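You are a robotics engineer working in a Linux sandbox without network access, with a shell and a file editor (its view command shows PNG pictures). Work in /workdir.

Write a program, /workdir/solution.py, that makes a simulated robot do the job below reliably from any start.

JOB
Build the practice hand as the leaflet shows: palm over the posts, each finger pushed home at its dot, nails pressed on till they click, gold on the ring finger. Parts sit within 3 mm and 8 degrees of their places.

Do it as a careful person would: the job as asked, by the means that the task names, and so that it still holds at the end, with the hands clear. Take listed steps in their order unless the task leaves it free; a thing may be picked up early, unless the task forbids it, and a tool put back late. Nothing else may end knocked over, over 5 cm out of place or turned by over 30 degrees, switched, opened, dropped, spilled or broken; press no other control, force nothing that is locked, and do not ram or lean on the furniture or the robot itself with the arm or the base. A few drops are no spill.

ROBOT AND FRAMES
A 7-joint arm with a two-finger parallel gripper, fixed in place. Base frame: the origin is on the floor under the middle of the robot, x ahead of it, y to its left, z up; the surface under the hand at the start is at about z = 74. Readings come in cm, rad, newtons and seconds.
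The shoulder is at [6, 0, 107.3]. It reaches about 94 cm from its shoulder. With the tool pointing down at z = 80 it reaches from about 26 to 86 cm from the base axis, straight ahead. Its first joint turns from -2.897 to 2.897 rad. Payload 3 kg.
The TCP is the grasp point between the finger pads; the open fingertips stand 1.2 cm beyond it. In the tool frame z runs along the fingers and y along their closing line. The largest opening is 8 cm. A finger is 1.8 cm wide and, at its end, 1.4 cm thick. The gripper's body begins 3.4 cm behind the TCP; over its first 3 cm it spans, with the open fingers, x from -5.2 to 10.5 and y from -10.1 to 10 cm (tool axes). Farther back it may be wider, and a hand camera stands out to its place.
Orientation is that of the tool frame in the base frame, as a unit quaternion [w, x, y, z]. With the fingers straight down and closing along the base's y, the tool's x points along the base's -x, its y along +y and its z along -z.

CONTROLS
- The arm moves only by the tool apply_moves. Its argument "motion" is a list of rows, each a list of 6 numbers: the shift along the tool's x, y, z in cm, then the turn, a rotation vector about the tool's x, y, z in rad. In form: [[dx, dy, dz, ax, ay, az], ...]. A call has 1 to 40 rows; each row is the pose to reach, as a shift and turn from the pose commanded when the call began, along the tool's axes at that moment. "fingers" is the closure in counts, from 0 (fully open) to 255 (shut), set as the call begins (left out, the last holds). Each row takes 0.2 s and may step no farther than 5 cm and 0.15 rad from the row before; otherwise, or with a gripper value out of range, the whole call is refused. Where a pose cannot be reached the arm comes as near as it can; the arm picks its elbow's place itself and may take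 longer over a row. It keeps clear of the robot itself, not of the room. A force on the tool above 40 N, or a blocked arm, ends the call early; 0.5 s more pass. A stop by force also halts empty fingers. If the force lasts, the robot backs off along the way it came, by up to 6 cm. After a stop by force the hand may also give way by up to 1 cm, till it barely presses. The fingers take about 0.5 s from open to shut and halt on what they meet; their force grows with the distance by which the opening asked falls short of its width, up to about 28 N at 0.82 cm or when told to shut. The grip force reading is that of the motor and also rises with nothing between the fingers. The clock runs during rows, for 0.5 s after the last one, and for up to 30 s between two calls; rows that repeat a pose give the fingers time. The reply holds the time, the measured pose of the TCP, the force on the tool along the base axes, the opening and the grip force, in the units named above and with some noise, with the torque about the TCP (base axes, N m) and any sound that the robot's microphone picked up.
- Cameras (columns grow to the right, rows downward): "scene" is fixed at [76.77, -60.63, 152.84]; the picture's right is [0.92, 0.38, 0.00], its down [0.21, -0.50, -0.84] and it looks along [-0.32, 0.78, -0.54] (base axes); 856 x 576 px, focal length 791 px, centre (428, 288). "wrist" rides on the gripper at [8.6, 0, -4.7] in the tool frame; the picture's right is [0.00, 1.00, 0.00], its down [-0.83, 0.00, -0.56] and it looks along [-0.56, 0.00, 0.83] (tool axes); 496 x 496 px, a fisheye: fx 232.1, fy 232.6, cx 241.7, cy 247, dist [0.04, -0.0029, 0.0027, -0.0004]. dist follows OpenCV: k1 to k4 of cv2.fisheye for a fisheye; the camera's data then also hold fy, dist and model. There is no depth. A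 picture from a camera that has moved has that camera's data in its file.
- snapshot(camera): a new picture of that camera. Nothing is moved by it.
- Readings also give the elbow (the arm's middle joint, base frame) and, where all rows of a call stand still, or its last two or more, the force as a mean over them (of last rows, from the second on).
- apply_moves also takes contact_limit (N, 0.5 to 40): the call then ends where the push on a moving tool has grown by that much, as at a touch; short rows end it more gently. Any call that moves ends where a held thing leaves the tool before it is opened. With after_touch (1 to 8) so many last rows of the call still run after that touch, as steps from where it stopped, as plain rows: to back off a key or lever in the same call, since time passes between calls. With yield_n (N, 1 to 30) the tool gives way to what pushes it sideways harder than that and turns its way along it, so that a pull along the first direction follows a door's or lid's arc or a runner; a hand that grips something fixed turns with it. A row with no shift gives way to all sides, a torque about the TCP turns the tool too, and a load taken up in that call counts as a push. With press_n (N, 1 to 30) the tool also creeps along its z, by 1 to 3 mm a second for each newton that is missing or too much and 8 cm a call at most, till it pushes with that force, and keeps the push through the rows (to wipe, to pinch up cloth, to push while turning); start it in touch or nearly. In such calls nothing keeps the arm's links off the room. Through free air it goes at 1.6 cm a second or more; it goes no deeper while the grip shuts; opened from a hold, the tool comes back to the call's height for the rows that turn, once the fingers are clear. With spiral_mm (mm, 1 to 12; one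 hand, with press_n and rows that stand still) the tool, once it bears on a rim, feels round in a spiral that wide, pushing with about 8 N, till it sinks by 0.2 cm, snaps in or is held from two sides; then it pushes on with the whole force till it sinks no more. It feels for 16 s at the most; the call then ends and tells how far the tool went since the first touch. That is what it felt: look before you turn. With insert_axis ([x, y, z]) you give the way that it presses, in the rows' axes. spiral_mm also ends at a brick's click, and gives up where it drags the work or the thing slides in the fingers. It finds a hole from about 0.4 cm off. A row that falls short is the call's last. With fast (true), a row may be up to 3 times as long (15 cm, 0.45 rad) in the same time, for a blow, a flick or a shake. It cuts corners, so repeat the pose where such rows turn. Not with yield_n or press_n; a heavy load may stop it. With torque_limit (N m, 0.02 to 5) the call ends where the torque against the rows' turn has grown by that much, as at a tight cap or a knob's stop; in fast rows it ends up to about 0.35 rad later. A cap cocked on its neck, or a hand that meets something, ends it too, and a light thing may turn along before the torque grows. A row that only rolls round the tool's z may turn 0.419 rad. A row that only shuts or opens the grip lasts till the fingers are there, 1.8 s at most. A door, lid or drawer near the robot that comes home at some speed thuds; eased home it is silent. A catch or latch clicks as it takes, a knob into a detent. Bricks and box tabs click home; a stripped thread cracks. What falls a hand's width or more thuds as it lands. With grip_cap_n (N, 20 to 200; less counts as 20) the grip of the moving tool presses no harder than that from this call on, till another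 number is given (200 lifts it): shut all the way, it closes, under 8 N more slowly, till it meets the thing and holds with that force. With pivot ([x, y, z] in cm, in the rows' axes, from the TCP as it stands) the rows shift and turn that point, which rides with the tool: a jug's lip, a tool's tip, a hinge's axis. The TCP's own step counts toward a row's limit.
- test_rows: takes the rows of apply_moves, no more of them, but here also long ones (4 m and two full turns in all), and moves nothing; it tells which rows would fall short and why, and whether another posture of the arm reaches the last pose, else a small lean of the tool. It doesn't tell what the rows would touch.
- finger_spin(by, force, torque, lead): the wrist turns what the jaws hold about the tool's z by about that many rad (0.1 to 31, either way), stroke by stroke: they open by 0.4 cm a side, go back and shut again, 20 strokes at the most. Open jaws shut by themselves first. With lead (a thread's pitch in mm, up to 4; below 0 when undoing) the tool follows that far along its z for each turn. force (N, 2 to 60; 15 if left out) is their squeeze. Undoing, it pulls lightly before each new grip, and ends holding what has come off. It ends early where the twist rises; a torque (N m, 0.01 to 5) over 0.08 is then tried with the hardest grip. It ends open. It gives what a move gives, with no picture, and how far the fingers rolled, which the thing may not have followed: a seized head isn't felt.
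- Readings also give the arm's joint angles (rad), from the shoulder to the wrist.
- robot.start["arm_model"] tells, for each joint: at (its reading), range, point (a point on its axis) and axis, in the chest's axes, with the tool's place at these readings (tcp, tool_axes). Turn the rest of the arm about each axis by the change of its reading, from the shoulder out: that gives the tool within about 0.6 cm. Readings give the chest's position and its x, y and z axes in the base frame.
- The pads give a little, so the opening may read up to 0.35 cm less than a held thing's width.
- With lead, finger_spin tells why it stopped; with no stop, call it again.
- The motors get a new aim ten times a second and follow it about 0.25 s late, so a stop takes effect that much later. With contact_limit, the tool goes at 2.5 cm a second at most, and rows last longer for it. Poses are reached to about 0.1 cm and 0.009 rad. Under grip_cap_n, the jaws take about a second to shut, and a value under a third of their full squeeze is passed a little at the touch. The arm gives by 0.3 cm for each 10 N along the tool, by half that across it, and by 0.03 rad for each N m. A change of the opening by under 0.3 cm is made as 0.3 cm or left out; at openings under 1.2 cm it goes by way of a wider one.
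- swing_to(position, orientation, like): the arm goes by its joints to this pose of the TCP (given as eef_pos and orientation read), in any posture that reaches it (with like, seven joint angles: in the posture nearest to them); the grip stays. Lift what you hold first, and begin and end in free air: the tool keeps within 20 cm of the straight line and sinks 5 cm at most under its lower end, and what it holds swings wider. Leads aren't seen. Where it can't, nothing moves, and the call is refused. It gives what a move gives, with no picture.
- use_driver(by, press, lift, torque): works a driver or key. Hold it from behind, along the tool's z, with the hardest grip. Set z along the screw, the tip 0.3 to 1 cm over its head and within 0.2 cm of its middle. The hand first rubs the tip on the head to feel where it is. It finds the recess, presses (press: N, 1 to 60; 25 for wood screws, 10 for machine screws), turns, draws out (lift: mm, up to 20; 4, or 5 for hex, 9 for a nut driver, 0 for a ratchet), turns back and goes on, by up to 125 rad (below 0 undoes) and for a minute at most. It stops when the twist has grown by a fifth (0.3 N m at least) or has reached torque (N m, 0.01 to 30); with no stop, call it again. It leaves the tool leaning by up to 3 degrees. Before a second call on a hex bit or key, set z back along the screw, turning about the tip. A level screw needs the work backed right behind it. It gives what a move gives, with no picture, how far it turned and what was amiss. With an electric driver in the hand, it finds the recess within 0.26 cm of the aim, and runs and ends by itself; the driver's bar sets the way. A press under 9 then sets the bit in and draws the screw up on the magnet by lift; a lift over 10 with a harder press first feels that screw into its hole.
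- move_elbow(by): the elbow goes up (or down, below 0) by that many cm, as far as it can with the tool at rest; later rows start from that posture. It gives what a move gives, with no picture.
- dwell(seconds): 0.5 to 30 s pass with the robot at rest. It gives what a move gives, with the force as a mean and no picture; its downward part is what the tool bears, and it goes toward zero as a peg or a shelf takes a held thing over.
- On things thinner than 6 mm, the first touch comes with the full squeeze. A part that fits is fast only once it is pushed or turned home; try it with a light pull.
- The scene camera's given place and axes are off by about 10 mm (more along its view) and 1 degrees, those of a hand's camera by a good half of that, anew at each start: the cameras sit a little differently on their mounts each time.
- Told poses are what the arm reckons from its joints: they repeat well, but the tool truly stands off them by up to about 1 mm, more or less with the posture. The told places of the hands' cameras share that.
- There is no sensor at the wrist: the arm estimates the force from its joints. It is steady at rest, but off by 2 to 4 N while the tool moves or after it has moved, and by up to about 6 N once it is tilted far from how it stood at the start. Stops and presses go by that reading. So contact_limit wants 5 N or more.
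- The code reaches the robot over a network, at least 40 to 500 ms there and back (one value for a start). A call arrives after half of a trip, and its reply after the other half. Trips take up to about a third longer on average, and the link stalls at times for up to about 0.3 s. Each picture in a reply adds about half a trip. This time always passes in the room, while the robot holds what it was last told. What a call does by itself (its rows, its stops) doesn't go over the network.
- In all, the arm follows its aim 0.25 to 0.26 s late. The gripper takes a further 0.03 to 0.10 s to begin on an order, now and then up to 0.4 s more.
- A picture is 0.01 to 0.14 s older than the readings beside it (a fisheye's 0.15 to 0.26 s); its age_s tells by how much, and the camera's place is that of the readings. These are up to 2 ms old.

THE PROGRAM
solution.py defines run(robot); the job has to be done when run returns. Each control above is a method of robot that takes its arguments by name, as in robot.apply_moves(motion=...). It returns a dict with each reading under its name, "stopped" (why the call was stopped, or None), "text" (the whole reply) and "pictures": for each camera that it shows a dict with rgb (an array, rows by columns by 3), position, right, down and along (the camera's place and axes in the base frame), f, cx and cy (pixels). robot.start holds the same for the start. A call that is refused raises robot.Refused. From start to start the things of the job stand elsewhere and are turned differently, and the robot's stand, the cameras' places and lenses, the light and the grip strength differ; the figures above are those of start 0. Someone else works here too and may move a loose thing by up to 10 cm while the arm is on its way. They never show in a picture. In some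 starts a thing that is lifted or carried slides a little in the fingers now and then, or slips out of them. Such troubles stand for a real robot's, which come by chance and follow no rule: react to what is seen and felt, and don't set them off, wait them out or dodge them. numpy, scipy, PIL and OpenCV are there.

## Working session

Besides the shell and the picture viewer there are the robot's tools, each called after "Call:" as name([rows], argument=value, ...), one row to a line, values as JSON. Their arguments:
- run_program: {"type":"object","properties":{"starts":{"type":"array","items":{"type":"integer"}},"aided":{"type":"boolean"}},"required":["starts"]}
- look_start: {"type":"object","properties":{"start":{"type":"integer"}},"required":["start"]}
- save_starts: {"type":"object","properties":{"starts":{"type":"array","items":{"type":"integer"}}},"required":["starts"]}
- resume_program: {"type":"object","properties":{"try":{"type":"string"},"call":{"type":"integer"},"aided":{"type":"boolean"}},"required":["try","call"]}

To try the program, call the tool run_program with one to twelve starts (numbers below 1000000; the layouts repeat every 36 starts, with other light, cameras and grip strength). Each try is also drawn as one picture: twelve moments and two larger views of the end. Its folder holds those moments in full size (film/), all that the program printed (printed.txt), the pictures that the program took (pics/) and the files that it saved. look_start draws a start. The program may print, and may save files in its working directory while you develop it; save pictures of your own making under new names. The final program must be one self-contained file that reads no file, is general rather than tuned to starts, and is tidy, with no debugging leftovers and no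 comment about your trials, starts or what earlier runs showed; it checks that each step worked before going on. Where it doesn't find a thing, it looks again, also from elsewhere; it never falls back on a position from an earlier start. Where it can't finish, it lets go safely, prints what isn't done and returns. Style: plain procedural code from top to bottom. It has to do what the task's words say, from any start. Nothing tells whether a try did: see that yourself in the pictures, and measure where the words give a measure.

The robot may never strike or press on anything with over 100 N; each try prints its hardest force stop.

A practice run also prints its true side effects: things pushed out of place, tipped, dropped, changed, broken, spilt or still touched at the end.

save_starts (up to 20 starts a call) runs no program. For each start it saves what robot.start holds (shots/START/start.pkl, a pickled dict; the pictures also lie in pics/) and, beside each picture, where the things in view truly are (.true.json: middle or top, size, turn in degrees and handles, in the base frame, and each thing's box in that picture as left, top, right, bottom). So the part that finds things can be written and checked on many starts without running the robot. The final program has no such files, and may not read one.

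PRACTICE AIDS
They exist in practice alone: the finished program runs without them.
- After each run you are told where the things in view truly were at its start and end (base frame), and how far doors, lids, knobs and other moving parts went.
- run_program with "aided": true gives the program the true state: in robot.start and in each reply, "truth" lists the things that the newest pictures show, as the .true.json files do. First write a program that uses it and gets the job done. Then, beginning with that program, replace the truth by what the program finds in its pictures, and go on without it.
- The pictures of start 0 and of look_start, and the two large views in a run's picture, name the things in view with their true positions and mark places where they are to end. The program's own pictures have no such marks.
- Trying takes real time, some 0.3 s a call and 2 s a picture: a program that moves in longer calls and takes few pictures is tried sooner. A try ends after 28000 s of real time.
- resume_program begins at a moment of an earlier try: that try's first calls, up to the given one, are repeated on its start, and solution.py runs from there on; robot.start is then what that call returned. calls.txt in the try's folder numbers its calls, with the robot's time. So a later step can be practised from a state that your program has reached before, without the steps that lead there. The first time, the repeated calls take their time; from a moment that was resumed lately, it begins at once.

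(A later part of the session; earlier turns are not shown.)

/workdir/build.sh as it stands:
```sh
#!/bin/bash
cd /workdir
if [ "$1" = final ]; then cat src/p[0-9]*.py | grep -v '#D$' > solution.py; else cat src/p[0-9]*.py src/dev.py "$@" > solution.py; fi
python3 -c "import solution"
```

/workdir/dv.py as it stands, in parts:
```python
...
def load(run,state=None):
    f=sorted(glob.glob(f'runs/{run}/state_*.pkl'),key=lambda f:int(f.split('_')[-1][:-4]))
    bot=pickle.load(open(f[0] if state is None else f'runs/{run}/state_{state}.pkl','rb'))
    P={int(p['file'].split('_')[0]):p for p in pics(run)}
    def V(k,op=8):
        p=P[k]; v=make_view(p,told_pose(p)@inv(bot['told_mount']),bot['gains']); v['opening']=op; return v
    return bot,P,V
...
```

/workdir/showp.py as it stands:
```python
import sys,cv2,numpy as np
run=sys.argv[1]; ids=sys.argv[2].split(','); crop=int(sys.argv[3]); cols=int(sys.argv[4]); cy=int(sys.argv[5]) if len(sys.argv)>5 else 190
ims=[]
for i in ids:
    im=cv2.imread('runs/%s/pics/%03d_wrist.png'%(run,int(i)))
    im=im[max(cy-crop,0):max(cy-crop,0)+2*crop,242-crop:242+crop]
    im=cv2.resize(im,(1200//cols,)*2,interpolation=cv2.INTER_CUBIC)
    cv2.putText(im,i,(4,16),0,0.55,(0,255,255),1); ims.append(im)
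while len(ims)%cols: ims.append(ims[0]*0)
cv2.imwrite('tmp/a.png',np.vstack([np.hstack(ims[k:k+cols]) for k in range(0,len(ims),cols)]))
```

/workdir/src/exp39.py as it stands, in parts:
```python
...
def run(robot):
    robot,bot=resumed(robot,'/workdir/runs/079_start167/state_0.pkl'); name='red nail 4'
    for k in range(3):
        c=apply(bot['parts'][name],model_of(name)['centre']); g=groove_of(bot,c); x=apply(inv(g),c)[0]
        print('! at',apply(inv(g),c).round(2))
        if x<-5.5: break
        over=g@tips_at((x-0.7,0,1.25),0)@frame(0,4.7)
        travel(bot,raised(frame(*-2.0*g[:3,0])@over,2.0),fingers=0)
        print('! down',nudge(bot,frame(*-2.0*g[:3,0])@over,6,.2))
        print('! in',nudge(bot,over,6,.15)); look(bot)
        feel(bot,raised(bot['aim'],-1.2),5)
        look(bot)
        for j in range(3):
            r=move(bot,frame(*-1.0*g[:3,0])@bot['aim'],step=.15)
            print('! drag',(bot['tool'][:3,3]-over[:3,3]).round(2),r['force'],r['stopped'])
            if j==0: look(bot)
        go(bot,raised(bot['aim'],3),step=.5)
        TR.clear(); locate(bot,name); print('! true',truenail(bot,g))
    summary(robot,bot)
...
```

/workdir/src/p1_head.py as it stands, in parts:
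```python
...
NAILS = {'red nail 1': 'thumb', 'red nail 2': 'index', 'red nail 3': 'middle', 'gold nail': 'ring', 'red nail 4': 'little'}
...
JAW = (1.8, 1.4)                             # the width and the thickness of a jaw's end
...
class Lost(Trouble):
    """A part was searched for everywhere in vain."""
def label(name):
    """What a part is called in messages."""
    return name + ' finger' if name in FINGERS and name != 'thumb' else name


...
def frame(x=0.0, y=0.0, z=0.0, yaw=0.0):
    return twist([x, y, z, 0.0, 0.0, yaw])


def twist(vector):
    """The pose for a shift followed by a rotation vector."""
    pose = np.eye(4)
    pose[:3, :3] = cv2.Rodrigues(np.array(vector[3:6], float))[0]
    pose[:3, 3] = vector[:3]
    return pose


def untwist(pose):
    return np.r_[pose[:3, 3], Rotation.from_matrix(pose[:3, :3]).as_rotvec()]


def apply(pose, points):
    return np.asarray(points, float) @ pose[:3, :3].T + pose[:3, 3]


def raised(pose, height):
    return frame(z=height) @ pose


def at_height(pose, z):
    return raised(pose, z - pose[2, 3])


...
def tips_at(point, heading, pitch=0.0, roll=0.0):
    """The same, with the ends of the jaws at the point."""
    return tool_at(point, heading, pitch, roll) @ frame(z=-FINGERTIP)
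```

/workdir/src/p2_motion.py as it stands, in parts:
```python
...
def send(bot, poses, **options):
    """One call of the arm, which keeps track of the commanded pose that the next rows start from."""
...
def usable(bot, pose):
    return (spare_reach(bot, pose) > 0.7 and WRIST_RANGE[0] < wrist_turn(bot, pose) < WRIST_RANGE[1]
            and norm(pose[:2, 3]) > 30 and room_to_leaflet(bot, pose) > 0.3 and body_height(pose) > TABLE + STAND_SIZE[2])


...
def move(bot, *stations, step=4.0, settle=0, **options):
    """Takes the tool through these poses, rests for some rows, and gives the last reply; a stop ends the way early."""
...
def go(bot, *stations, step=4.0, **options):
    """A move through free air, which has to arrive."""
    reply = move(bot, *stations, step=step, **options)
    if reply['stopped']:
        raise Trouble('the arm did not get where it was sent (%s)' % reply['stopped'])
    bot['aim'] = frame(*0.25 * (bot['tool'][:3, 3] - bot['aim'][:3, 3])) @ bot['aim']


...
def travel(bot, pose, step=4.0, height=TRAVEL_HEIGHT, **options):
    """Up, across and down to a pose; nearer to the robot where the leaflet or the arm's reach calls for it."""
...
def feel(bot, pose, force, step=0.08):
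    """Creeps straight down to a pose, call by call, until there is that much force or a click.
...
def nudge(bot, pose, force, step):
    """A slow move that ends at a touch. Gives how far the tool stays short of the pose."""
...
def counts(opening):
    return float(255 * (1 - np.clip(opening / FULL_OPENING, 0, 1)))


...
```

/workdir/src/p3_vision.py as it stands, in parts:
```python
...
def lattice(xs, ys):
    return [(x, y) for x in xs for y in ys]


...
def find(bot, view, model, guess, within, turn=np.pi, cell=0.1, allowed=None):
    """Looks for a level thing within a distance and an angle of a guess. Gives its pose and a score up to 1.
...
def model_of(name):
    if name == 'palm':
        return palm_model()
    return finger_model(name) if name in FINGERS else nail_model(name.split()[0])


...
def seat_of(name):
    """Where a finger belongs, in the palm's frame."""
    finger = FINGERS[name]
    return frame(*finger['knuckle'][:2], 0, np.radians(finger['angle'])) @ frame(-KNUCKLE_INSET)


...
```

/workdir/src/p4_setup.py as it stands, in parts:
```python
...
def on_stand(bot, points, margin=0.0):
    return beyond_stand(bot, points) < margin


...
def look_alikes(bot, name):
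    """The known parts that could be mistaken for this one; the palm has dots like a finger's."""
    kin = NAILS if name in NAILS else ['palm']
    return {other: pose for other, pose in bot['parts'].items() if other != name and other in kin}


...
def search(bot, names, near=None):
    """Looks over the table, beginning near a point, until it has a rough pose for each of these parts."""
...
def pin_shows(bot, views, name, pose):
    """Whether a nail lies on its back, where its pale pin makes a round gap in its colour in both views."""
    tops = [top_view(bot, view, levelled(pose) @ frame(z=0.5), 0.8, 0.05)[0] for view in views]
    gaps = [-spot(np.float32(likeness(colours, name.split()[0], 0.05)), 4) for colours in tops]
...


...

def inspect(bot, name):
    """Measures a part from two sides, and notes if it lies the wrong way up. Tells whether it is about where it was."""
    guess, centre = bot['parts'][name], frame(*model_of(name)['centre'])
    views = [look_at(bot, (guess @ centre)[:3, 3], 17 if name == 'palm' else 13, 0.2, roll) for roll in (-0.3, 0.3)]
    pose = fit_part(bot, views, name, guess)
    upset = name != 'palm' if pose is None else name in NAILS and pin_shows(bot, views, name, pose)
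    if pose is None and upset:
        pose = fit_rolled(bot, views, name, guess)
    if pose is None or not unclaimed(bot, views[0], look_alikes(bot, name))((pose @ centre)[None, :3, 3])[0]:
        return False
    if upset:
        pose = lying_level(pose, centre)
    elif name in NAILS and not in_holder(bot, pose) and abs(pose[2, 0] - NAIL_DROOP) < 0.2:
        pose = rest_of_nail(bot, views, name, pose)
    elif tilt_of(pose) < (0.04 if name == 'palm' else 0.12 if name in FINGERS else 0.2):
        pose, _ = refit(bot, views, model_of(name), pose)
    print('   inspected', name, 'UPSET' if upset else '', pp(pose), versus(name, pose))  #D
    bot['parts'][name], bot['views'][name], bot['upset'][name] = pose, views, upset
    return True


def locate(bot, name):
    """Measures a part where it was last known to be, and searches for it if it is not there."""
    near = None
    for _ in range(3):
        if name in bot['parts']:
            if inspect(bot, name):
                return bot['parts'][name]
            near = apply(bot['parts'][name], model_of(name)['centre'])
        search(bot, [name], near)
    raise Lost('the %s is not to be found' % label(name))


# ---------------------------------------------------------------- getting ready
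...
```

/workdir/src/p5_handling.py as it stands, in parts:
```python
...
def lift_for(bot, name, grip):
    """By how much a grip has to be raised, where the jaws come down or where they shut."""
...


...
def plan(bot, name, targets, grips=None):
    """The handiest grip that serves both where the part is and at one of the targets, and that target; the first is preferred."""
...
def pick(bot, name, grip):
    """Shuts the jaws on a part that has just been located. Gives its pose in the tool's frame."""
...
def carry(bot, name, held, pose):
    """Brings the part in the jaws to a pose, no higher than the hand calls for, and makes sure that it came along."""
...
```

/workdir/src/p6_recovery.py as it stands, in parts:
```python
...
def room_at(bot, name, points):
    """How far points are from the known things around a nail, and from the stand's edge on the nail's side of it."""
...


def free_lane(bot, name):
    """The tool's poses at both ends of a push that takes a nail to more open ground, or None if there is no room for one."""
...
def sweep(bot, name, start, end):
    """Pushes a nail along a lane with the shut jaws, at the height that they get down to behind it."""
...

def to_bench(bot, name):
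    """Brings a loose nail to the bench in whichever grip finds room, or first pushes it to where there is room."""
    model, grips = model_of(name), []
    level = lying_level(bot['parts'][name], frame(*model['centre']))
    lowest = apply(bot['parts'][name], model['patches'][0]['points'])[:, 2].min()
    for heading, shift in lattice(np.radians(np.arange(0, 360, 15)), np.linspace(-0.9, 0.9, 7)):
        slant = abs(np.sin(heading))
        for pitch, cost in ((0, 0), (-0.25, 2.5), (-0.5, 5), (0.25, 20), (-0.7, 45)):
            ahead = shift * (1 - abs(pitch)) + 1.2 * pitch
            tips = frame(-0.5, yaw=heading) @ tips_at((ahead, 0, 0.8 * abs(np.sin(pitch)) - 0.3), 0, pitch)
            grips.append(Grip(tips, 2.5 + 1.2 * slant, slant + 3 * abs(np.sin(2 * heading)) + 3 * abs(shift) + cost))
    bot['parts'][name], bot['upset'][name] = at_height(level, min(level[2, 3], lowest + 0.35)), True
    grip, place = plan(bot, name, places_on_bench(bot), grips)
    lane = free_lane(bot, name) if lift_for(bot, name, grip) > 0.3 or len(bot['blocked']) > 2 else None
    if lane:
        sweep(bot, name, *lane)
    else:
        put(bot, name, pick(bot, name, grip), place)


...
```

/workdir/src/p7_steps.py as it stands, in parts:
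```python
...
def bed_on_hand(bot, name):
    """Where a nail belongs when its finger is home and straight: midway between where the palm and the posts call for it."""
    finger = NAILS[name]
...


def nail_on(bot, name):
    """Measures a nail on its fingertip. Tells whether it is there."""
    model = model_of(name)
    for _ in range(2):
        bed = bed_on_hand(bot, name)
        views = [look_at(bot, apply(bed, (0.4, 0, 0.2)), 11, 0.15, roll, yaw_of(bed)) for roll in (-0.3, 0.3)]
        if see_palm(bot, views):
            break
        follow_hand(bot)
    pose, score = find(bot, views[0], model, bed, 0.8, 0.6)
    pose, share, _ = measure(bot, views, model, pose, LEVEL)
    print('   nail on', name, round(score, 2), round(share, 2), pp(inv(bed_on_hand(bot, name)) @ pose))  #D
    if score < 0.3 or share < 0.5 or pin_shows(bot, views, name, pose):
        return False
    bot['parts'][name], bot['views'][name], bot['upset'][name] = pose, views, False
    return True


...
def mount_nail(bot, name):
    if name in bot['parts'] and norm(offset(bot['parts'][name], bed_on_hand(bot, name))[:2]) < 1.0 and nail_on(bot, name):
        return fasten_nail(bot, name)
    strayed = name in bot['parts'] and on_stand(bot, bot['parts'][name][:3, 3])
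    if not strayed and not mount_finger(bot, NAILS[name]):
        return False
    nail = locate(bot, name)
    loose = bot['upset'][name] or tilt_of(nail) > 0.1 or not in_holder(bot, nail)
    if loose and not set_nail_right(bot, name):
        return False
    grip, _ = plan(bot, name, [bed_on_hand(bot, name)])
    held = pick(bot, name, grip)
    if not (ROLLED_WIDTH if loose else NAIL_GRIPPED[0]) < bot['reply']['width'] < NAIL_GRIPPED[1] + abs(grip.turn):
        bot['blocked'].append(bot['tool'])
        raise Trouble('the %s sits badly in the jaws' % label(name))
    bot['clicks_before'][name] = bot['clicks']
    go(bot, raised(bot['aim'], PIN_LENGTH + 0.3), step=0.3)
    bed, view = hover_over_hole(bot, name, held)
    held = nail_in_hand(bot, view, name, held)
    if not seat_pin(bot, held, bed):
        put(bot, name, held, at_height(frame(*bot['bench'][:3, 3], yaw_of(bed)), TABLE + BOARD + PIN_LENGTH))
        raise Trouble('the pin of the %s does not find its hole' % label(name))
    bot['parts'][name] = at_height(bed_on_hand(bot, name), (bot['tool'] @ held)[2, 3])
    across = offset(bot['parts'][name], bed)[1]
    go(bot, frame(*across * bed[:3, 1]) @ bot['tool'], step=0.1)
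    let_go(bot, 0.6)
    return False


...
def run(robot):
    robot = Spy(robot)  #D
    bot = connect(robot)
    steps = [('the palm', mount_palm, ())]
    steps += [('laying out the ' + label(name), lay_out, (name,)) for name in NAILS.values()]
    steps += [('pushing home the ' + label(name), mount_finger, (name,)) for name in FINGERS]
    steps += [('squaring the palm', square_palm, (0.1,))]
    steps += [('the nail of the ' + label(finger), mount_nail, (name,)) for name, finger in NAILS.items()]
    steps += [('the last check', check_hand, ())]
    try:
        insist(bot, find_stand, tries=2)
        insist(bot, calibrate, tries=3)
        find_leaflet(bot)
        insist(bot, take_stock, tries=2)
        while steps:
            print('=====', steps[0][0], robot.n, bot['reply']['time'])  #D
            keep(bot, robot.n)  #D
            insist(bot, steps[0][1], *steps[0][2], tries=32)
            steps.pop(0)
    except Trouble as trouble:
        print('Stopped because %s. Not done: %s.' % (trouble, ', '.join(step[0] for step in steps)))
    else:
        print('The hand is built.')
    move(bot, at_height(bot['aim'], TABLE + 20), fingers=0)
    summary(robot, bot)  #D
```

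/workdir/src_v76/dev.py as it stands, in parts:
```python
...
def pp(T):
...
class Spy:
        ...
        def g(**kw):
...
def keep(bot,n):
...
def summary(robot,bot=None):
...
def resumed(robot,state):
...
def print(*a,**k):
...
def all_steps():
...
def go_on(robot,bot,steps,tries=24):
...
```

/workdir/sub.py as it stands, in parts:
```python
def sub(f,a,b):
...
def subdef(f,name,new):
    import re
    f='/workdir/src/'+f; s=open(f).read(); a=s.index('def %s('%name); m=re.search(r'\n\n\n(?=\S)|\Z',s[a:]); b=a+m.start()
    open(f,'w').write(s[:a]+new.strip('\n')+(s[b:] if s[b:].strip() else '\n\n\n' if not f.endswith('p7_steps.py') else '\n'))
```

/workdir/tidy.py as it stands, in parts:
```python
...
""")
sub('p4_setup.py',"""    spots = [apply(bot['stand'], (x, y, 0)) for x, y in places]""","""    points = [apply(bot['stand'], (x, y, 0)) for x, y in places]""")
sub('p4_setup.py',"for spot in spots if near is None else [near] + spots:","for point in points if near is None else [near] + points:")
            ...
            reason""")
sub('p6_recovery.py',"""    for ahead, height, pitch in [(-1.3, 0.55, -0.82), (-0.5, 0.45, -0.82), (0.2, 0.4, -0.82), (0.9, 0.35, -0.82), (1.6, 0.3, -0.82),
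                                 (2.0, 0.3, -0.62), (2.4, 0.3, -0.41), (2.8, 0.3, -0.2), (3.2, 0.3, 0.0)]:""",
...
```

```bash
cd /workdir && grep "feel\|!\|#" runs/081_start167/log.txt | head -70 | cut -c1-130; ids=$(ls runs/081_start167/pics/*wrist.png | sed 's/.*\///; s/_wrist.png//' | sort -n | head -15 | tr '\n' ',' | sed 's/,$//'); python3 showp.py 081_start167 $ids 170 5 270
```

```text
! at [-2.98  0.01  0.5 ]
! down 0.04489469842401814
! in 0.037236377782680845
      feel [-0.03 -0.05  1.17] [-0.4  0.   0.1] [0. 0.]
      feel [-0.01 -0.06  1.04] [-0.5  0.3 -0.4] [0. 0.]
      feel [ 0.   -0.04  0.98] [ 0.5 -0.5  0.5] [0. 0.]
      feel [ 0.01 -0.04  0.9 ] [ 1.  -0.1  0.8] [0. 0.]
      feel [-0.04 -0.07  0.66] [ 1.  -0.8 -0.7] [0. 0.]
      feel [ 0.01 -0.06  0.61] [ 1.4 -0.8  0.1] [0. 0.]
      feel [ 0.01 -0.06  0.51] [ 1.2 -0.9  1.2] [0. 0.]
      feel [ 0.01 -0.04  0.43] [ 2.  -1.4  1.5] [0. 0.]
      feel [ 0.   -0.05  0.35] [ 1.4 -0.9  3.1] [0. 0.]
      feel [ 0.02 -0.04  0.26] [ 1.1 -1.2  4.9] [0. 0.]
      feel [ 0.02 -0.03  0.23] [ 1.  -1.4  6.2] [-0.    0.02]
! drag [-0.86 -0.56 -1.06] [-1.7, 1.0, 4.2] None
! drag [-1.71 -1.11 -1.12] [-1.7, 0.0, 2.1] None
! drag [-2.58 -1.61 -1.15] [0.1, 1.2, 2.1] None
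! true (array([-3.  , -0.09,  0.59]), [75.0, 76.8], 137.0)
! at [-3.06 -0.13  0.55]
! down 0.02447300657295512
! in 0.01438697522371015
      feel [-0.02 -0.    1.1 ] [-0.2 -0.2  0. ] [0. 0.]
      feel [-0.02  0.04  0.98] [-0.2  0.2  0.2] [0. 0.]
      feel [0.   0.03 0.92] [-0.7 -0.4  0.2] [0. 0.]
      feel [-0.02 -0.    0.79] [-0.1  0.2 -0.3] [0. 0.]
      feel [-0.01 -0.    0.68] [-0.7  0.7  0. ] [0. 0.]
      feel [-0.04  0.01  0.57] [ 0.4  0.1 -0.2] [0. 0.]
      feel [-0.03  0.02  0.46] [ 0.7  0.2 -0.2] [0. 0.]
      feel [-0.04  0.03  0.38] [0.4 1.1 0. ] [0. 0.]
      feel [-0.02  0.04  0.33] [0.8 1.3 1.7] [0. 0.]
      feel [-0.04  0.04  0.24] [0.4 1.  3.5] [0. 0.]
      feel [-0.03  0.05  0.21] [0.2 0.8 4.3] [0. 0.]
! drag [-0.71 -0.48 -1.03] [0.9, -1.2, 5.9] None
! drag [-1.69 -1.07 -1.18] [-2.6, -0.3, 1.3] None
! drag [-2.53 -1.59 -1.2 ] [-1.2, 1.5, 0.7] None
! true (array([-3.44, -0.05,  0.39]), [75.1, 76.3], 128.0)
! at [-3.49 -0.03  0.54]
! down 0.02466113483634912
! in 0.028749263250377532
      feel [-0.03 -0.01  1.08] [-0.2  0.8  0.5] [0. 0.]
      feel [-0.04 -0.01  0.99] [-0.6  1.  -0.2] [0. 0.]
      feel [-0.04 -0.02  0.89] [0.3 0.9 0. ] [0. 0.]
      feel [-0.03 -0.01  0.77] [ 0.5  1.  -0.9] [0. 0.]
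      feel [-0.03 -0.02  0.67] [ 0.6  1.6 -0.8] [0. 0.]
      feel [-0.04 -0.    0.57] [ 0.6  1.7 -0.8] [0. 0.]
      feel [-0.02 -0.03  0.46] [ 0.9  2.5 -0.4] [0. 0.]
      #62 {} [23.0, 56.35, 76.91] F [-1.9, -1.7, 1.2] w 8.0 row 3: passed its limit at 40 N (the rea 
      feel [-0.06  0.01  0.35] [-0.8  2.4 -0.1] [0. 0.]
! drag [-0.86 -0.54 -0.79] [-1.4, -1.9, 0.8] None
! drag [-1.69 -1.1  -0.84] [-2.4, -0.9, 1.1] None
! drag [-2.58 -1.56 -0.77] [-2.4, -1.8, 2.1] None
! true (array([-3.29, -0.38,  0.39]), [75.1, 76.3], 131.0)
```

View /workdir/tmp/a.png

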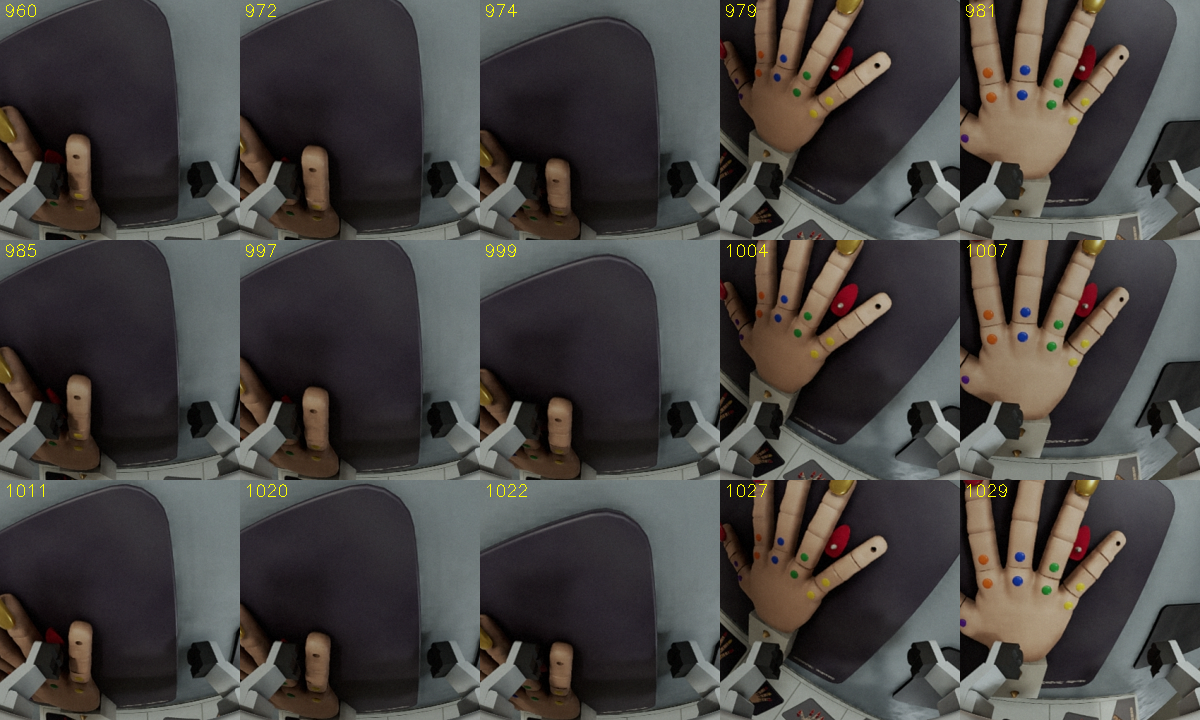

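```bash
cd /workdir && sed -i 's/tips_at((x-0.7,0,1.25),0)/tips_at((x+0.1,0,1.35),0)/' src/exp39.py && ./build.sh src/exp39.py
```

```text
(no output)
```

Call:
resume_program(try="079_start167", call=885, aided=true)

```text
start 167: the program crashed; ended at 2322 s after 125 calls; force stops 0; side effects: none; picture: runs/082_start167/film.png
truly, at the start (base frame, cm): practice stand middle [33.1, 53.8, 76.2], turned -43.0 degrees; practice palm middle [49.2, 35.9, 75.9], turned 140.0 degrees; practice ring finger middle [5.9, 82.5, 75.4], turned -32.0 degrees; practice thumb middle [9.7, 79.9, 75.4], turned -39.0 degrees; practice middle finger middle [13.1, 77.5, 75.4], turned -35.0 degrees; practice little finger middle [16.4, 75.1, 75.4], turned -30.0 degrees; practice index finger middle [25.3, 73.1, 74.8], turned -34.0 degrees; practice nail middle [52.1, 22.1, 76.0], turned -43.0 degrees; practice nail middle [54.5, 24.8, 76.0], turned -43.0 degrees; practice nail middle [57.0, 27.4, 76.0], turned -43.0 degrees; practice nail middle [59.4, 30.1, 76.0], turned -43.0 degrees; practice nail middle [61.8, 32.7, 76.0], turned -43.0 degrees
truly, at the end (base frame, cm): practice stand middle [33.1, 53.8, 76.2], turned -43.0 degrees; practice palm middle [35.6, 56.2, 76.6], turned -42.0 degrees; practice ring finger middle [26.9, 50.8, 76.1], turned -46.0 degrees; practice thumb middle [37.9, 49.4, 76.1], turned 14.0 degrees; practice middle finger middle [28.6, 48.3, 76.1], turned -37.0 degrees; practice little finger middle [26.0, 54.5, 76.1], turned -69.0 degrees; practice index finger middle [31.8, 47.4, 76.1], turned -23.0 degrees; practice nail middle [38.5, 47.0, 76.6], turned 12.0 degrees; practice nail middle [30.5, 44.4, 76.6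], turned -23.0 degrees; practice nail middle [26.4, 45.2, 76.6], turned -38.0 degrees; practice nail middle [24.4, 48.3, 76.6], turned -46.0 degrees; practice nail middle [24.8, 50.5, 76.0], turned 133.0 degrees; finger board middle [13.0, 77.5, 74.3], turned -34.0 degrees; practice hand leaflet middle [47.7, 78.2, 87.3], turned -52.0 degrees
! at [-2.98  0.01  0.5 ]
! down 0.05457350943965933
! in 0.12092827931006998
! drag [-0.79 -0.45 -0.7 ] [3.5, 2.2, 8.2] None
! drag [-1.61 -0.95 -0.7 ] [3.2, 1.7, 7.1] None
! drag [-2.68 -1.66 -1.02] [-1.3, -0.7, 1.5] None
! true (array([-4.41, -0.86,  0.69]), [75.2, 76.8], 155.0)
! at [-4.27 -0.95  0.42]
! down 0.04473882290316936
! in -0.01907383412451831
! drag [-0.76 -0.41 -0.57] [1.1, 0.8, 5.7] None
! drag [-1.6  -1.   -0.58] [-0.9, -0.4, 4.5] None
! drag [-2.55 -1.53 -0.68] [-1.1, -1.4, 2.8] None
Traceback (most recent call last):
  File "solution.py", line 1964, in run
    TR.clear(); locate(bot,name); print('! true',truenail(bot,g))
                ~~~~~~^^^^^^^^^^
  File "solution.py", line 978, in locate
    raise Lost('the %s is not to be found' % label(name))
<run_path>.Lost: the red nail 4 is not to be found
```

```bash
cd /workdir && grep -v "feel\|refit" runs/082_start167/log.txt | head -50 | cut -c1-130; ids=$(ls runs/082_start167/pics/*wrist.png | sed 's/.*\///; s/_wrist.png//' | sort -n | head -12 | tr '\n' ',' | sed 's/,$//'); python3 showp.py 082_start167 $ids 150 4 250
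```

```text
! at [-2.98  0.01  0.5 ]
! down 0.05457350943965933
      #3 {'contact_limit': 6} [23.66, 56.68, 77.92] F [-1.7, -0.2, -1.3] w 8.0 row 12: changed by as much as was asked; 
      #4 {'contact_limit': 6} [23.85, 56.82, 77.91] F [-2.4, 0.7, 1.8] w 8.0 row 4: changed by as much as was asked;  
      #5 {'contact_limit': 6} [24.06, 56.98, 77.88] F [-3.0, 0.5, 3.6] w 8.0 row 4: changed by as much as was asked;  
! in 0.12092827931006998
! drag [-0.79 -0.45 -0.7 ] [3.5, 2.2, 8.2] None
! drag [-1.61 -0.95 -0.7 ] [3.2, 1.7, 7.1] None
! drag [-2.68 -1.66 -1.02] [-1.3, -0.7, 1.5] None
   inspect red nail 4 [0.53 0.26] (26.21 52.13 75.61 | 58.9)
   loose fit 0.58 (26.47 51.88 75.73 | 34.9 lean -80.8 -16.8)
   rolled red nail 4 [0.96 0.86] (25.61 51.09 75.91 | -134.4)
   rolled fit 0.61 (26.48 51.87 75.72 | 37.1 lean -81.7 -14.6)
   inspected red nail 4 UPSET (26.31 51.99 75.53 | 54.8) err (-1.26 0.26 -0.17 | 169.8)
! true (array([-4.41, -0.86,  0.69]), [75.2, 76.8], 155.0)
! at [-4.27 -0.95  0.42]
! down 0.04473882290316936
! in -0.01907383412451831
! drag [-0.76 -0.41 -0.57] [1.1, 0.8, 5.7] None
! drag [-1.6  -1.   -0.58] [-0.9, -0.4, 4.5] None
! drag [-2.55 -1.53 -0.68] [-1.1, -1.4, 2.8] None
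   inspect red nail 4 [0.42 0.11] (24.79 50.00 75.53 | -129.0)
   rolled red nail 4 [0.52 0.11] (25.76 51.08 75.58 | 33.4)
   search red nail 4 0.31 (25.75 51.90 75.70 | 57.0)
   search red nail 4 0.0 (54.16 34.76 75.70 | -0.0)
   search red nail 4 0.0 (10.34 75.74 75.70 | -0.0)
   search red nail 4 0.22 (24.88 50.39 75.70 | -137.1)
   search red nail 4 0.44 (26.15 51.41 75.70 | 19.7)
   search red nail 4 0.0 (36.03 27.07 75.70 | -0.0)
   search red nail 4 0.0 (3.89 57.12 75.70 | -0.0)
   search red nail 4 0.12 (26.13 50.80 75.70 | -21.3)
   search red nail 4 0.0 (63.21 18.08 75.70 | -0.0)
   search red nail 4 0.0 (-6.81 80.82 75.70 | -0.0)
   search red nail 4 0.0 (68.11 40.89 75.70 | -0.0)
   search red nail 4 0.0 (12.60 92.79 75.70 | -0.0)
   inspect red nail 4 [0.43 0.13] (24.21 50.88 75.70 | -174.5)
   rolled red nail 4 [0.63 0.  ] (25.94 51.16 75.48 | 19.7)
   search red nail 4 0.31 (25.74 51.91 75.70 | 57.4)
   search red nail 4 0.0 (54.16 34.76 75.70 | -0.0)
   search red nail 4 0.0 (10.34 75.74 75.70 | -0.0)
   search red nail 4 0.22 (25.79 51.83 75.70 | 51.4)
   search red nail 4 0.42 (24.25 51.46 75.70 | 167.7)
   search red nail 4 0.0 (36.03 27.07 75.70 | -0.0)
   search red nail 4 0.0 (3.89 57.12 75.70 | -0.0)
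   search red nail 4 0.0 (18.69 37.81 75.70 | -0.0)
   search red nail 4 0.0 (63.21 18.08 75.70 | -0.0)
   search red nail 4 0.0 (-6.81 80.82 75.70 | -0.0)
   search red nail 4 0.0 (68.11 40.89 75.70 | -0.0)
   search red nail 4 0.0 (12.60 92.79 75.70 | -0.0)
   inspect red nail 4 [0.43 0.15] (24.76 49.98 75.70 | -130.4)
```

View /workdir/tmp/a.png

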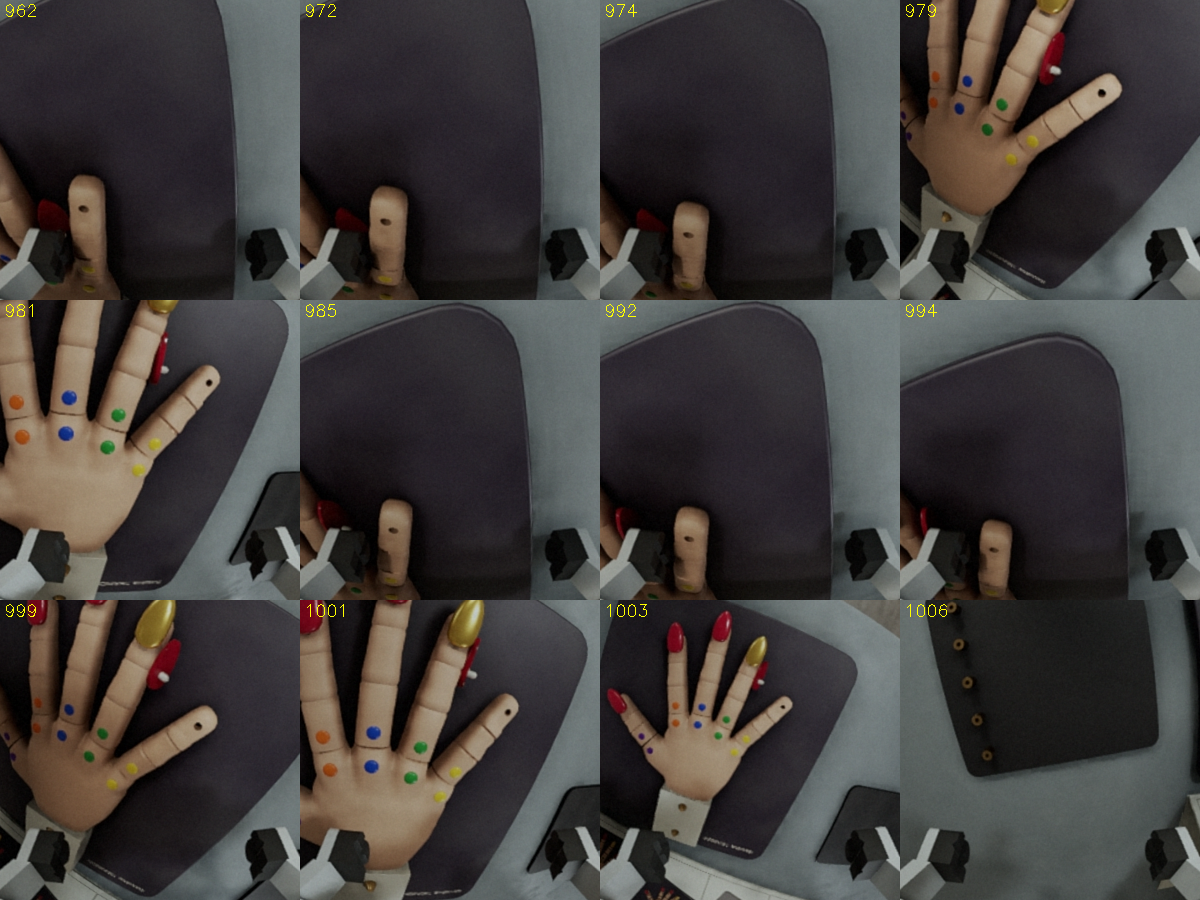

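```bash
cd /workdir && cat > edit1.py <<'EOF'
from sub import sub, subdef
sub('p6_recovery.py','''def to_bench(bot, name):''','''def gap_at(bot, point):
    """The middle line of the gap between two fingers that is nearest to a point, beginning at their roots."""
    seats = [bot['parts']['palm'] @ seat_of(finger) for finger in NAILS.values()]
    gaps = [first @ twist(0.5 * untwist(inv(first) @ second)) for first, second in zip(seats, seats[1:])]
    return min(gaps, key=lambda gap: abs(apply(inv(gap), point)[1]))


def between_fingers(bot, point):
    along, across, _ = apply(inv(gap_at(bot, point)), point)
    return -7.5 < along < 0 and abs(across) < 2.5


def rake(bot, name):
    """Draws a nail out from between two fingers with one jaw, which spreads them and gets behind the nail or bears on it."""
    middle = apply(bot['parts'][name], model_of(name)['centre'])
    gap = gap_at(bot, middle)
    x, y, z = apply(inv(gap), middle)
    inner, stroke, height = np.clip(-2.9, x, x + 2.4), min(x + 8.5, 5.0), max(1.35, z + 0.8)
    lane = np.array([(inner - 2.0, 0.3 * y, height), (inner, 0.3 * y, height), (inner - stroke, 0.7 * y, height)])
    side, opening = max(lattice((-1, 1), range(3, 9)), key=lambda way: room_at(
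        bot, name, apply(gap, lane + (0, way[0] * (way[1] + JAW[1]), 0))).min())
    entry, start, end = (gap @ tips_at(point + (0, side * (opening + JAW[1]) / 2, 0), 0) for point in lane)
    print('   raking', np.round([x, y, z], 2), side, opening)  #D
    travel(bot, raised(entry, 2.0), fingers=counts(opening))
    if nudge(bot, entry, 6, 0.2) < 0.2:
        nudge(bot, start, 6, 0.15)
    feel(bot, raised(bot['aim'], 0.25 - height), 5)
    move(bot, at_height(end, bot['aim'][2, 3]), step=0.15)
    print('   raked', pp(inv(gap) @ bot['tool']), bot['reply']['force'])  #D
    go(bot, raised(bot['aim'], 3.0), step=0.5)
    bot['parts'][name], bot['blocked'] = frame(*-0.6 * stroke * gap[:3, 0]) @ bot['parts'][name], []


def to_bench(bot, name):''')
sub('p6_recovery.py','''    lane = free_lane(bot, name) if lift_for(bot, name, grip) > 0.3 or len(bot['blocked']) > 2 else None
    if lane:
        sweep(bot, name, *lane)
''','''    cramped = lift_for(bot, name, grip) > 0.3 or len(bot['blocked']) > 2
    lane = free_lane(bot, name) if cramped else None
    print('   to bench', round(lift_for(bot, name, grip), 2), apply(inv(gap_at(bot, level[:3, 3])) @ level, model['centre']).round(2))  #D
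    if lane:
        sweep(bot, name, *lane)
    elif cramped and bot['blocked'] and between_fingers(bot, apply(level, model['centre'])):
        rake(bot, name)
''')
sub('p4_setup.py','''    kin = NAILS if name in NAILS else ['palm']''','''    kin = [other for other in NAILS if other.split()[0] == name.split()[0]] if name in NAILS else ['palm']''')
sub('p4_setup.py','''def inspect(bot, name):''','''def inspect(bot, name, rolls):''')
sub('p4_setup.py',''' 17 if name == 'palm' else 13, 0.2, roll) for roll in (-0.3, 0.3)]''',''' 17 if name == 'palm' else 13, 0.2, roll) for roll in rolls]''')
subdef('p4_setup.py','locate','''
def locate(bot, name):
    """Measures a part where it was last known to be, from more sides if the hand may hide it, or else searches for it."""
    near, sides = None, [(-0.3, 0.3), (0.55, 0.05), (-0.05, -0.55)]
    for _ in range(3):
        if name in bot['parts']:
            near = apply(bot['parts'][name], model_of(name)['centre'])
            if any(inspect(bot, name, rolls) for rolls in (sides if name in NAILS and on_stand(bot, near) else sides[:1])):
                return bot['parts'][name]
        search(bot, [name], near)
    raise Lost('the %s is not to be found' % label(name))
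''')
sub('p7_steps.py','''find(bot, views[0], model, bed, 0.8, 0.6)''','''find(bot, views[0], model, bed, 1.1, 0.6)''')
sub('p7_steps.py','''    if score < 0.3 or share < 0.5 or pin_shows(bot, views, name, pose):''','''    if score < 0.3 or share < 0.5 or pose[2, 3] < bed[2, 3] - 0.35 or pin_shows(bot, views, name, pose):''')
sub('p7_steps.py','''bed_on_hand(bot, name))[:2]) < 1.0 and nail_on''','''bed_on_hand(bot, name))[:2]) < 1.3 and nail_on''')
sub('p7_steps.py','tries=32','tries=48')
EOF
cp -r src src_v77 && PYTHONPATH=. python3 edit1.py && cat > src/exp40.py <<'EOF'
def run(robot):
    robot,bot=resumed(robot,'/workdir/runs/079_start167/state_0.pkl')
    go_on(robot,bot,all_steps()[16:],30)
EOF
./build.sh src/exp40.py
```

```text
(no output)
```

Call:
resume_program(try="079_start167", call=885, aided=true)

```text
start 167: the program ran to its end; ended at 2908 s after 387 calls; force stops 0; side effects: none; picture: runs/083_start167/film.png
truly, at the start (base frame, cm): practice stand middle [33.1, 53.8, 76.2], turned -43.0 degrees; practice palm middle [49.2, 35.9, 75.9], turned 140.0 degrees; practice ring finger middle [5.9, 82.5, 75.4], turned -32.0 degrees; practice thumb middle [9.7, 79.9, 75.4], turned -39.0 degrees; practice middle finger middle [13.1, 77.5, 75.4], turned -35.0 degrees; practice little finger middle [16.4, 75.1, 75.4], turned -30.0 degrees; practice index finger middle [25.3, 73.1, 74.8], turned -34.0 degrees; practice nail middle [52.1, 22.1, 76.0], turned -43.0 degrees; practice nail middle [54.5, 24.8, 76.0], turned -43.0 degrees; practice nail middle [57.0, 27.4, 76.0], turned -43.0 degrees; practice nail middle [59.4, 30.1, 76.0], turned -43.0 degrees; practice nail middle [61.8, 32.7, 76.0], turned -43.0 degrees
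truly, at the end (base frame, cm): practice stand middle [33.1, 53.8, 76.2], turned -43.0 degrees; practice palm middle [35.5, 56.3, 76.7], turned -43.0 degrees; practice ring finger middle [26.6, 51.2, 76.1], turned -50.0 degrees; practice thumb middle [37.8, 49.5, 76.1], turned 16.0 degrees; practice middle finger middle [28.5, 48.5, 76.1], turned -35.0 degrees; practice little finger middle [25.9, 54.4, 76.1], turned -65.0 degrees; practice index finger middle [31.6, 47.4, 76.1], turned -20.0 degrees; practice nail middle [38.5, 47.2, 76.6], turned 15.0 degrees; practice nail middle [30.5, 44.4, 76.6], turned -20.0 degrees; practice nail middle [26.3, 45.3, 76.6], turned -36.0 degrees; practice nail middle [23.9, 49.0, 76.6], turned -51.0 degrees; practice nail middle [23.5, 53.3, 76.6], turned -67.0 degrees; practice hand leaflet middle [47.7, 78.2, 87.3], turned -52.0 degrees; finger board middle [13.0, 77.5, 74.3], turned -34.0 degrees; palm board middle [52.1, 32.7, 75.0], turned -43.0 degrees
calls 387 pics 90 sim 2906.7 real 672
```

```bash
cd /workdir && grep "=====\|Trying\|inspected red\|rak\|to bench\|sweep\|gripped\|TRUE\|limit at\|left the tool\|skew\|nail on" runs/083_start167/log.txt | cut -c1-130
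```

```text
===== the nail of the little finger 0 1994.9
   inspected red nail 4 UPSET (27.06 53.23 75.76 | 41.6) err (-1.11 0.04 0.36 | -169.4)
   to bench 0.95 [-3.02 -0.16  0.66]
Trying again: the jaws met something on the way down to the red nail 4
   inspected red nail 4 UPSET (26.19 52.64 75.57 | -144.1) err (-0.06 0.05 0.07 | -0.1)
   to bench 1.15 [-2.88 -0.05  0.47]
   raking [-2.88 -0.05  0.47] 1 4
   raked (-7.90 2.68 2.19 | 0.2 lean 0.1 -0.1) [-2.3, -0.7, 0.2]
   inspected red nail 4 UPSET (27.01 53.34 75.66 | 42.6) err (-1.20 -0.07 0.16 | -177.4)
   to bench 1.05 [-3.   -0.05  0.55]
Trying again: the jaws met something on the way down to the red nail 4
   inspected red nail 4 UPSET (26.97 53.37 75.63 | 45.7) err (-1.12 -0.15 0.03 | -178.3)
   to bench 1.5 [-3.01 -0.03  0.52]
   raking [-3.01 -0.03  0.52] 1 4
   raked (-7.90 2.64 1.63 | -0.0 lean 0.0 0.1) [-0.5, -1.0, 0.6]
   inspected red nail 4 UPSET (25.26 51.97 75.61 | 43.4) err (-1.11 -0.02 0.01 | -179.6)
   to bench 0.75 [-5.22 -0.3   0.51]
   gripped red nail 4 0.2 (0.34 -0.01 -0.62 | 0.1 lean 0.0 -0.2)
   inspected red nail 4 UPSET (49.46 30.34 74.93 | -52.9) err (-1.18 -0.01 0.03 | -179.9)
   inspected red nail 4 UPSET (48.24 30.44 74.94 | -84.5) err (-1.16 0.01 0.04 | -179.5)
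   to bench 0.0 [-20.03 -13.56  -0.09]
   gripped red nail 4 1.24 (0.01 -0.01 0.04 | 0.3 lean 0.0 -0.2)
   inspected red nail 4 UPSET (49.80 30.03 74.90 | -43.2) err (-1.15 -0.00 -0.00 | 179.8)
   inspected red nail 4 UPSET (46.50 32.40 74.91 | 139.7) err (-1.24 -0.02 0.01 | 179.7)
   to bench 0.0 [-19.09 -12.34  -0.15]
   gripped red nail 4 1.24 (0.00 -0.04 -0.02 | -0.0 lean 0.0 0.1)
   inspected red nail 4 UPSET (49.88 30.02 74.87 | -40.8) err (-1.14 0.04 -0.03 | -179.8)
   inspected red nail 4  (47.65 32.06 75.10 | 134.1 lean 22.0 -13.9) err (-0.02 -0.05 0.60 | 2.1 lean 22.0 -13.9)
   gripped little 1.32 (-0.01 0.06 -0.04 | 0.0 lean -0.2 0.3)
   inspected red nail 4  (47.59 31.83 75.10 | 129.4 lean -0.1 -14.0) err (-0.09 0.10 0.20 | -0.6 lean -0.1 -14.0)
   gripped red nail 4 1.24 (0.02 -0.06 0.01 | -0.5 lean 0.2 0.0)
   nail on red nail 4 0.84 0.98 (-0.03 -0.05 0.22 | -2.2)
   nail on red nail 4 0.85 0.98 (-0.01 -0.01 0.15 | -2.1)
===== the last check 278 2670.2
   skew (0.08 -0.06 0.00 | 0.4) [0.18 0.2  0.16 0.2  0.18]
   gripped palm 5.18 (-0.06 -0.01 0.01 | 0.0 lean 0.0 -0.4)
   skew (-0.00 0.04 0.00 | -0.1) [0.07 0.07 0.07 0.07 0.06]
   nail on red nail 1 0.84 0.97 (-0.17 -0.02 0.07 | -2.1)
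   nail on red nail 2 0.85 0.94 (-0.01 -0.02 0.13 | 0.7)
   nail on red nail 3 0.84 0.98 (-0.04 -0.13 0.14 | 0.6)
   gripped red nail 3 1.26 (-0.00 -0.02 -0.09 | -0.1 lean 0.3 -0.3)
   skew (0.02 0.04 0.00 | -0.1) [0.07 0.07 0.07 0.07 0.06]
   nail on red nail 1 0.85 1.0 (-0.18 -0.02 0.05 | -1.7)
   gripped red nail 1 1.24 (-0.00 -0.02 -0.17 | -0.3 lean 0.2 -0.1)
   skew (0.02 0.06 0.00 | 0.0) [0.06 0.06 0.06 0.06 0.06]
   nail on red nail 1 0.87 0.97 (0.01 -0.04 0.09 | -1.9)
   nail on red nail 2 0.87 0.94 (-0.01 -0.01 0.12 | 0.6)
   nail on red nail 3 0.84 0.95 (-0.03 -0.05 0.12 | -0.4)
   nail on gold nail 0.76 0.96 (-0.03 -0.40 0.13 | 4.0)
   gripped gold nail 1.26 (-0.00 -0.04 -0.07 | -0.3 lean -0.1 -0.3)
   skew (0.06 0.04 0.00 | 0.1) [0.06 0.07 0.06 0.07 0.08]
   nail on red nail 1 0.85 0.98 (-0.01 -0.01 0.09 | -2.3)
   nail on red nail 2 0.86 0.97 (-0.05 0.02 0.10 | 0.7)
   nail on red nail 3 0.89 0.98 (-0.03 -0.01 0.13 | -0.5)
   nail on gold nail 0.77 0.95 (0.00 -0.01 0.11 | 0.6)
   nail on red nail 4 0.83 0.99 (-0.09 -0.10 0.10 | 0.0)
TRUE palm (0.12 -0.03 0.00 | -0.0)
TRUE ring (0.16 0.12 0.00 | 0.5) nail (0.16 0.13 0.10 | -0.5)
TRUE middle (0.16 0.13 0.00 | 0.5) nail (0.11 0.06 0.10 | -0.5)
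TRUE little (0.02 0.04 0.00 | 1.0) nail (0.06 0.01 0.10 | -1.0)
TRUE index (0.04 0.11 0.00 | 0.5) nail (0.09 0.09 0.10 | 0.5)
TRUE thumb (0.06 -0.01 0.00 | -0.5) nail (0.04 -0.04 0.10 | -1.5)
```

```bash
cd /workdir && for s in 148 151 154 146; do grep "===== the nail" runs/076_start$s/log.txt | tail -2; done; cat > src/exp41.py <<'EOF'
def run(robot):
    global put
    import glob
    for f in sorted(glob.glob('/workdir/runs/076_start*/state_*.pkl')):
        r=pickle.load(open(f,'rb'))['reply']
        if norm(np.array(r['eef_pos'])-robot.start['eef_pos'])<.3 and abs(r['time']-robot.start['time'])<30: break
    else: print('! no state'); return
    robot,bot=resumed(robot,f); rng=np.random.default_rng(SEED+int(f.split('start')[1][:3]))
    name=[n for n in NAILS if not on_stand(bot,bot['parts'][n][:3,3])][0]
    fs=list(NAILS.values()); count=[0]; tries=[0]
    def drop(bot,name,held,*a):
        print('! tries',tries[0]); tries[0]=0
        if count[0]>=N: raise StopIteration
        k=[3,2,1,2,1,3,0][count[0]%7]; count[0]+=1
        A,B=(bot['parts']['palm']@seat_of(x) for x in fs[k:k+2]); g=A@twist(.5*untwist(inv(A)@B))
        x=rng.uniform(-5,-2) if k else rng.uniform(-2.5,0); y=rng.uniform(-.6,.6)
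        for yaw in (rng.uniform(-.5,.5),np.pi+rng.uniform(-.5,.5),1.5,-1.5):
            P=g@frame(x,y,2.9,yaw)@frame(.6)
            if usable(bot,P@inv(held)): break
        carry(bot,name,held,P); send(bot,[bot['aim']]*3,fingers=counts(bot['reply']['width']+1.5)); bot['holding']=None
        print('===== dropped',k,round(x,1),round(y,1),robot.n); keep(bot,robot.n)
        go(bot,raised(bot['aim'],4))
        if count[0]%2==0:
            bot['attempts'].clear()
    put=drop
    locate(bot,name); grip,_=plan(bot,name,[bed_on_hand(bot,name)]); held=pick(bot,name,grip); go(bot,raised(bot['aim'],1),step=.3)
    def step(bot):
        tries[0]+=1
        if tries[0]>14: raise StopIteration
        if bot['holding']: drop(bot,name,held); return False
        locate(bot,name); to_bench(bot,name); return False
    try: go_on(robot,bot,[('drops',step,())],150)
    except StopIteration: print('! end',count[0],tries[0]); summary(robot,bot)
SEED=0; N=10
EOF
./build.sh src/exp41.py
```

```text
===== the nail of the ring finger 433 930.7
===== the nail of the little finger 489 1038.0
===== the nail of the ring finger 445 933.8
===== the nail of the little finger 530 1079.8
===== the nail of the ring finger 422 744.9
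===== the nail of the little finger 478 830.5
===== the nail of the ring finger 445 839.4
===== the nail of the little finger 502 930.6
```

Call:
resume_program(try="076_start148", call=489, aided=true)

```text
start 148: the program ran to its end; ended at 2236 s after 459 calls; force stops 0; side effects: hand ring on the floor; picture: runs/084_start148/film.png
truly, at the start (base frame, cm): practice stand middle [38.7, 37.1, 76.2], turned -45.0 degrees; practice palm middle [55.7, 17.6, 75.9], turned -31.0 degrees; practice ring finger middle [10.3, 62.6, 75.4], turned -32.0 degrees; practice thumb middle [14.1, 60.0, 75.4], turned -39.0 degrees; practice middle finger middle [17.5, 57.6, 75.4], turned -35.0 degrees; practice little finger middle [20.9, 55.3, 75.4], turned -30.0 degrees; practice index finger middle [26.9, 52.5, 75.4], turned 58.0 degrees; practice nail middle [60.1, 5.8, 76.0], turned -31.0 degrees; practice nail middle [62.0, 8.9, 76.0], turned -31.0 degrees; practice nail middle [63.9, 11.9, 76.0], turned -31.0 degrees; practice nail middle [65.8, 15.0, 76.0], turned -31.0 degrees; practice nail middle [67.7, 18.1, 76.0], turned -31.0 degrees; palm board middle [58.0, 16.2, 75.0], turned -31.0 degrees
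truly, at the end (base frame, cm): practice stand middle [38.7, 37.1, 76.2], turned -45.0 degrees; practice palm middle [41.2, 39.4, 76.7], turned -44.0 degrees; practice ring finger middle [16.3, 19.3, 3.6], turned 132.0 degrees; practice thumb middle [43.5, 32.6, 76.1], turned 16.0 degrees; practice middle finger middle [33.6, 31.7, 76.1], turned -43.0 degrees; practice little finger middle [31.7, 37.8, 76.1], turned -67.0 degrees; practice index finger middle [37.4, 30.6, 76.1], turned -18.0 degrees; practice nail middle [44.1, 30.3, 76.6], turned 15.0 degrees; practice nail middle [36.4, 27.5, 76.6], turned -16.0 degrees; practice nail middle [31.0, 28.9, 76.6], turned -44.0 degrees; practice nail middle [33.7, 27.2, 75.7], turned -35.0 degrees; practice hand leaflet middle [58.2, 56.5, 87.3], turned -45.0 degrees; finger board middle [17.5, 57.6, 74.3], turned -35.0 degrees; palm board middle [58.0, 16.2, 75.0], turned -32.0 degrees
! tries 1
! tries 13
! tries 12
! end 3 15
calls 459 pics 82 sim 2234.9 real 1224
```

Call:
resume_program(try="076_start154", call=422, aided=true)

```text
start 154: the program ran to its end; ended at 1043 s after 157 calls; force stops 0; side effects: none; picture: runs/085_start154/film.png
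truly, at the start (base frame, cm): practice stand middle [40.3, 43.1, 76.2], turned -46.0 degrees; practice palm middle [57.4, 27.7, 75.9], turned -43.0 degrees; practice ring finger middle [14.6, 73.5, 75.4], turned -43.0 degrees; practice thumb middle [17.8, 70.2, 75.4], turned -50.0 degrees; practice middle finger middle [20.7, 67.2, 75.4], turned -46.0 degrees; practice little finger middle [23.6, 64.3, 75.4], turned -41.0 degrees; practice index finger middle [26.8, 61.0, 75.4], turned -48.0 degrees; practice nail middle [59.4, 15.2, 76.0], turned -43.0 degrees; practice nail middle [61.9, 17.9, 76.0], turned -43.0 degrees; practice nail middle [64.3, 20.5, 76.0], turned -43.0 degrees; practice nail middle [66.8, 23.1, 76.0], turned -43.0 degrees; practice nail middle [69.2, 25.8, 76.0], turned -43.0 degrees; finger board middle [20.7, 67.2, 74.3], turned -46.0 degrees
truly, at the end (base frame, cm): practice stand middle [40.4, 43.2, 76.2], turned -46.0 degrees; practice palm middle [42.8, 45.5, 76.7], turned -45.0 degrees; practice ring finger middle [33.9, 40.5, 76.1], turned -50.0 degrees; practice thumb middle [44.9, 38.6, 76.1], turned 12.0 degrees; practice middle finger middle [35.6, 37.9, 76.1], turned -39.0 degrees; practice little finger middle [33.1, 44.1, 76.1], turned -72.0 degrees; practice index finger middle [38.7, 36.8, 76.1], turned -24.0 degrees; practice nail middle [45.4, 36.2, 76.6], turned 11.0 degrees; practice nail middle [37.4, 33.9, 76.6], turned -25.0 degrees; practice nail middle [33.2, 34.9, 76.6], turned -39.0 degrees; practice nail middle [35.7, 40.3, 76.0], turned 128.0 degrees; practice nail middle [69.2, 25.8, 76.0], turned -43.0 degrees; practice hand leaflet middle [59.5, 66.9, 87.3], turned -53.0 degrees; palm board middle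 [59.4, 25.8, 75.0], turned -43.0 degrees; finger board middle [20.7, 67.2, 74.3], turned -46.0 degrees
! tries 1
! tries 6
Stopped the gold nail is not to be found
calls 157 pics 52 sim 1042.8 real 239
```

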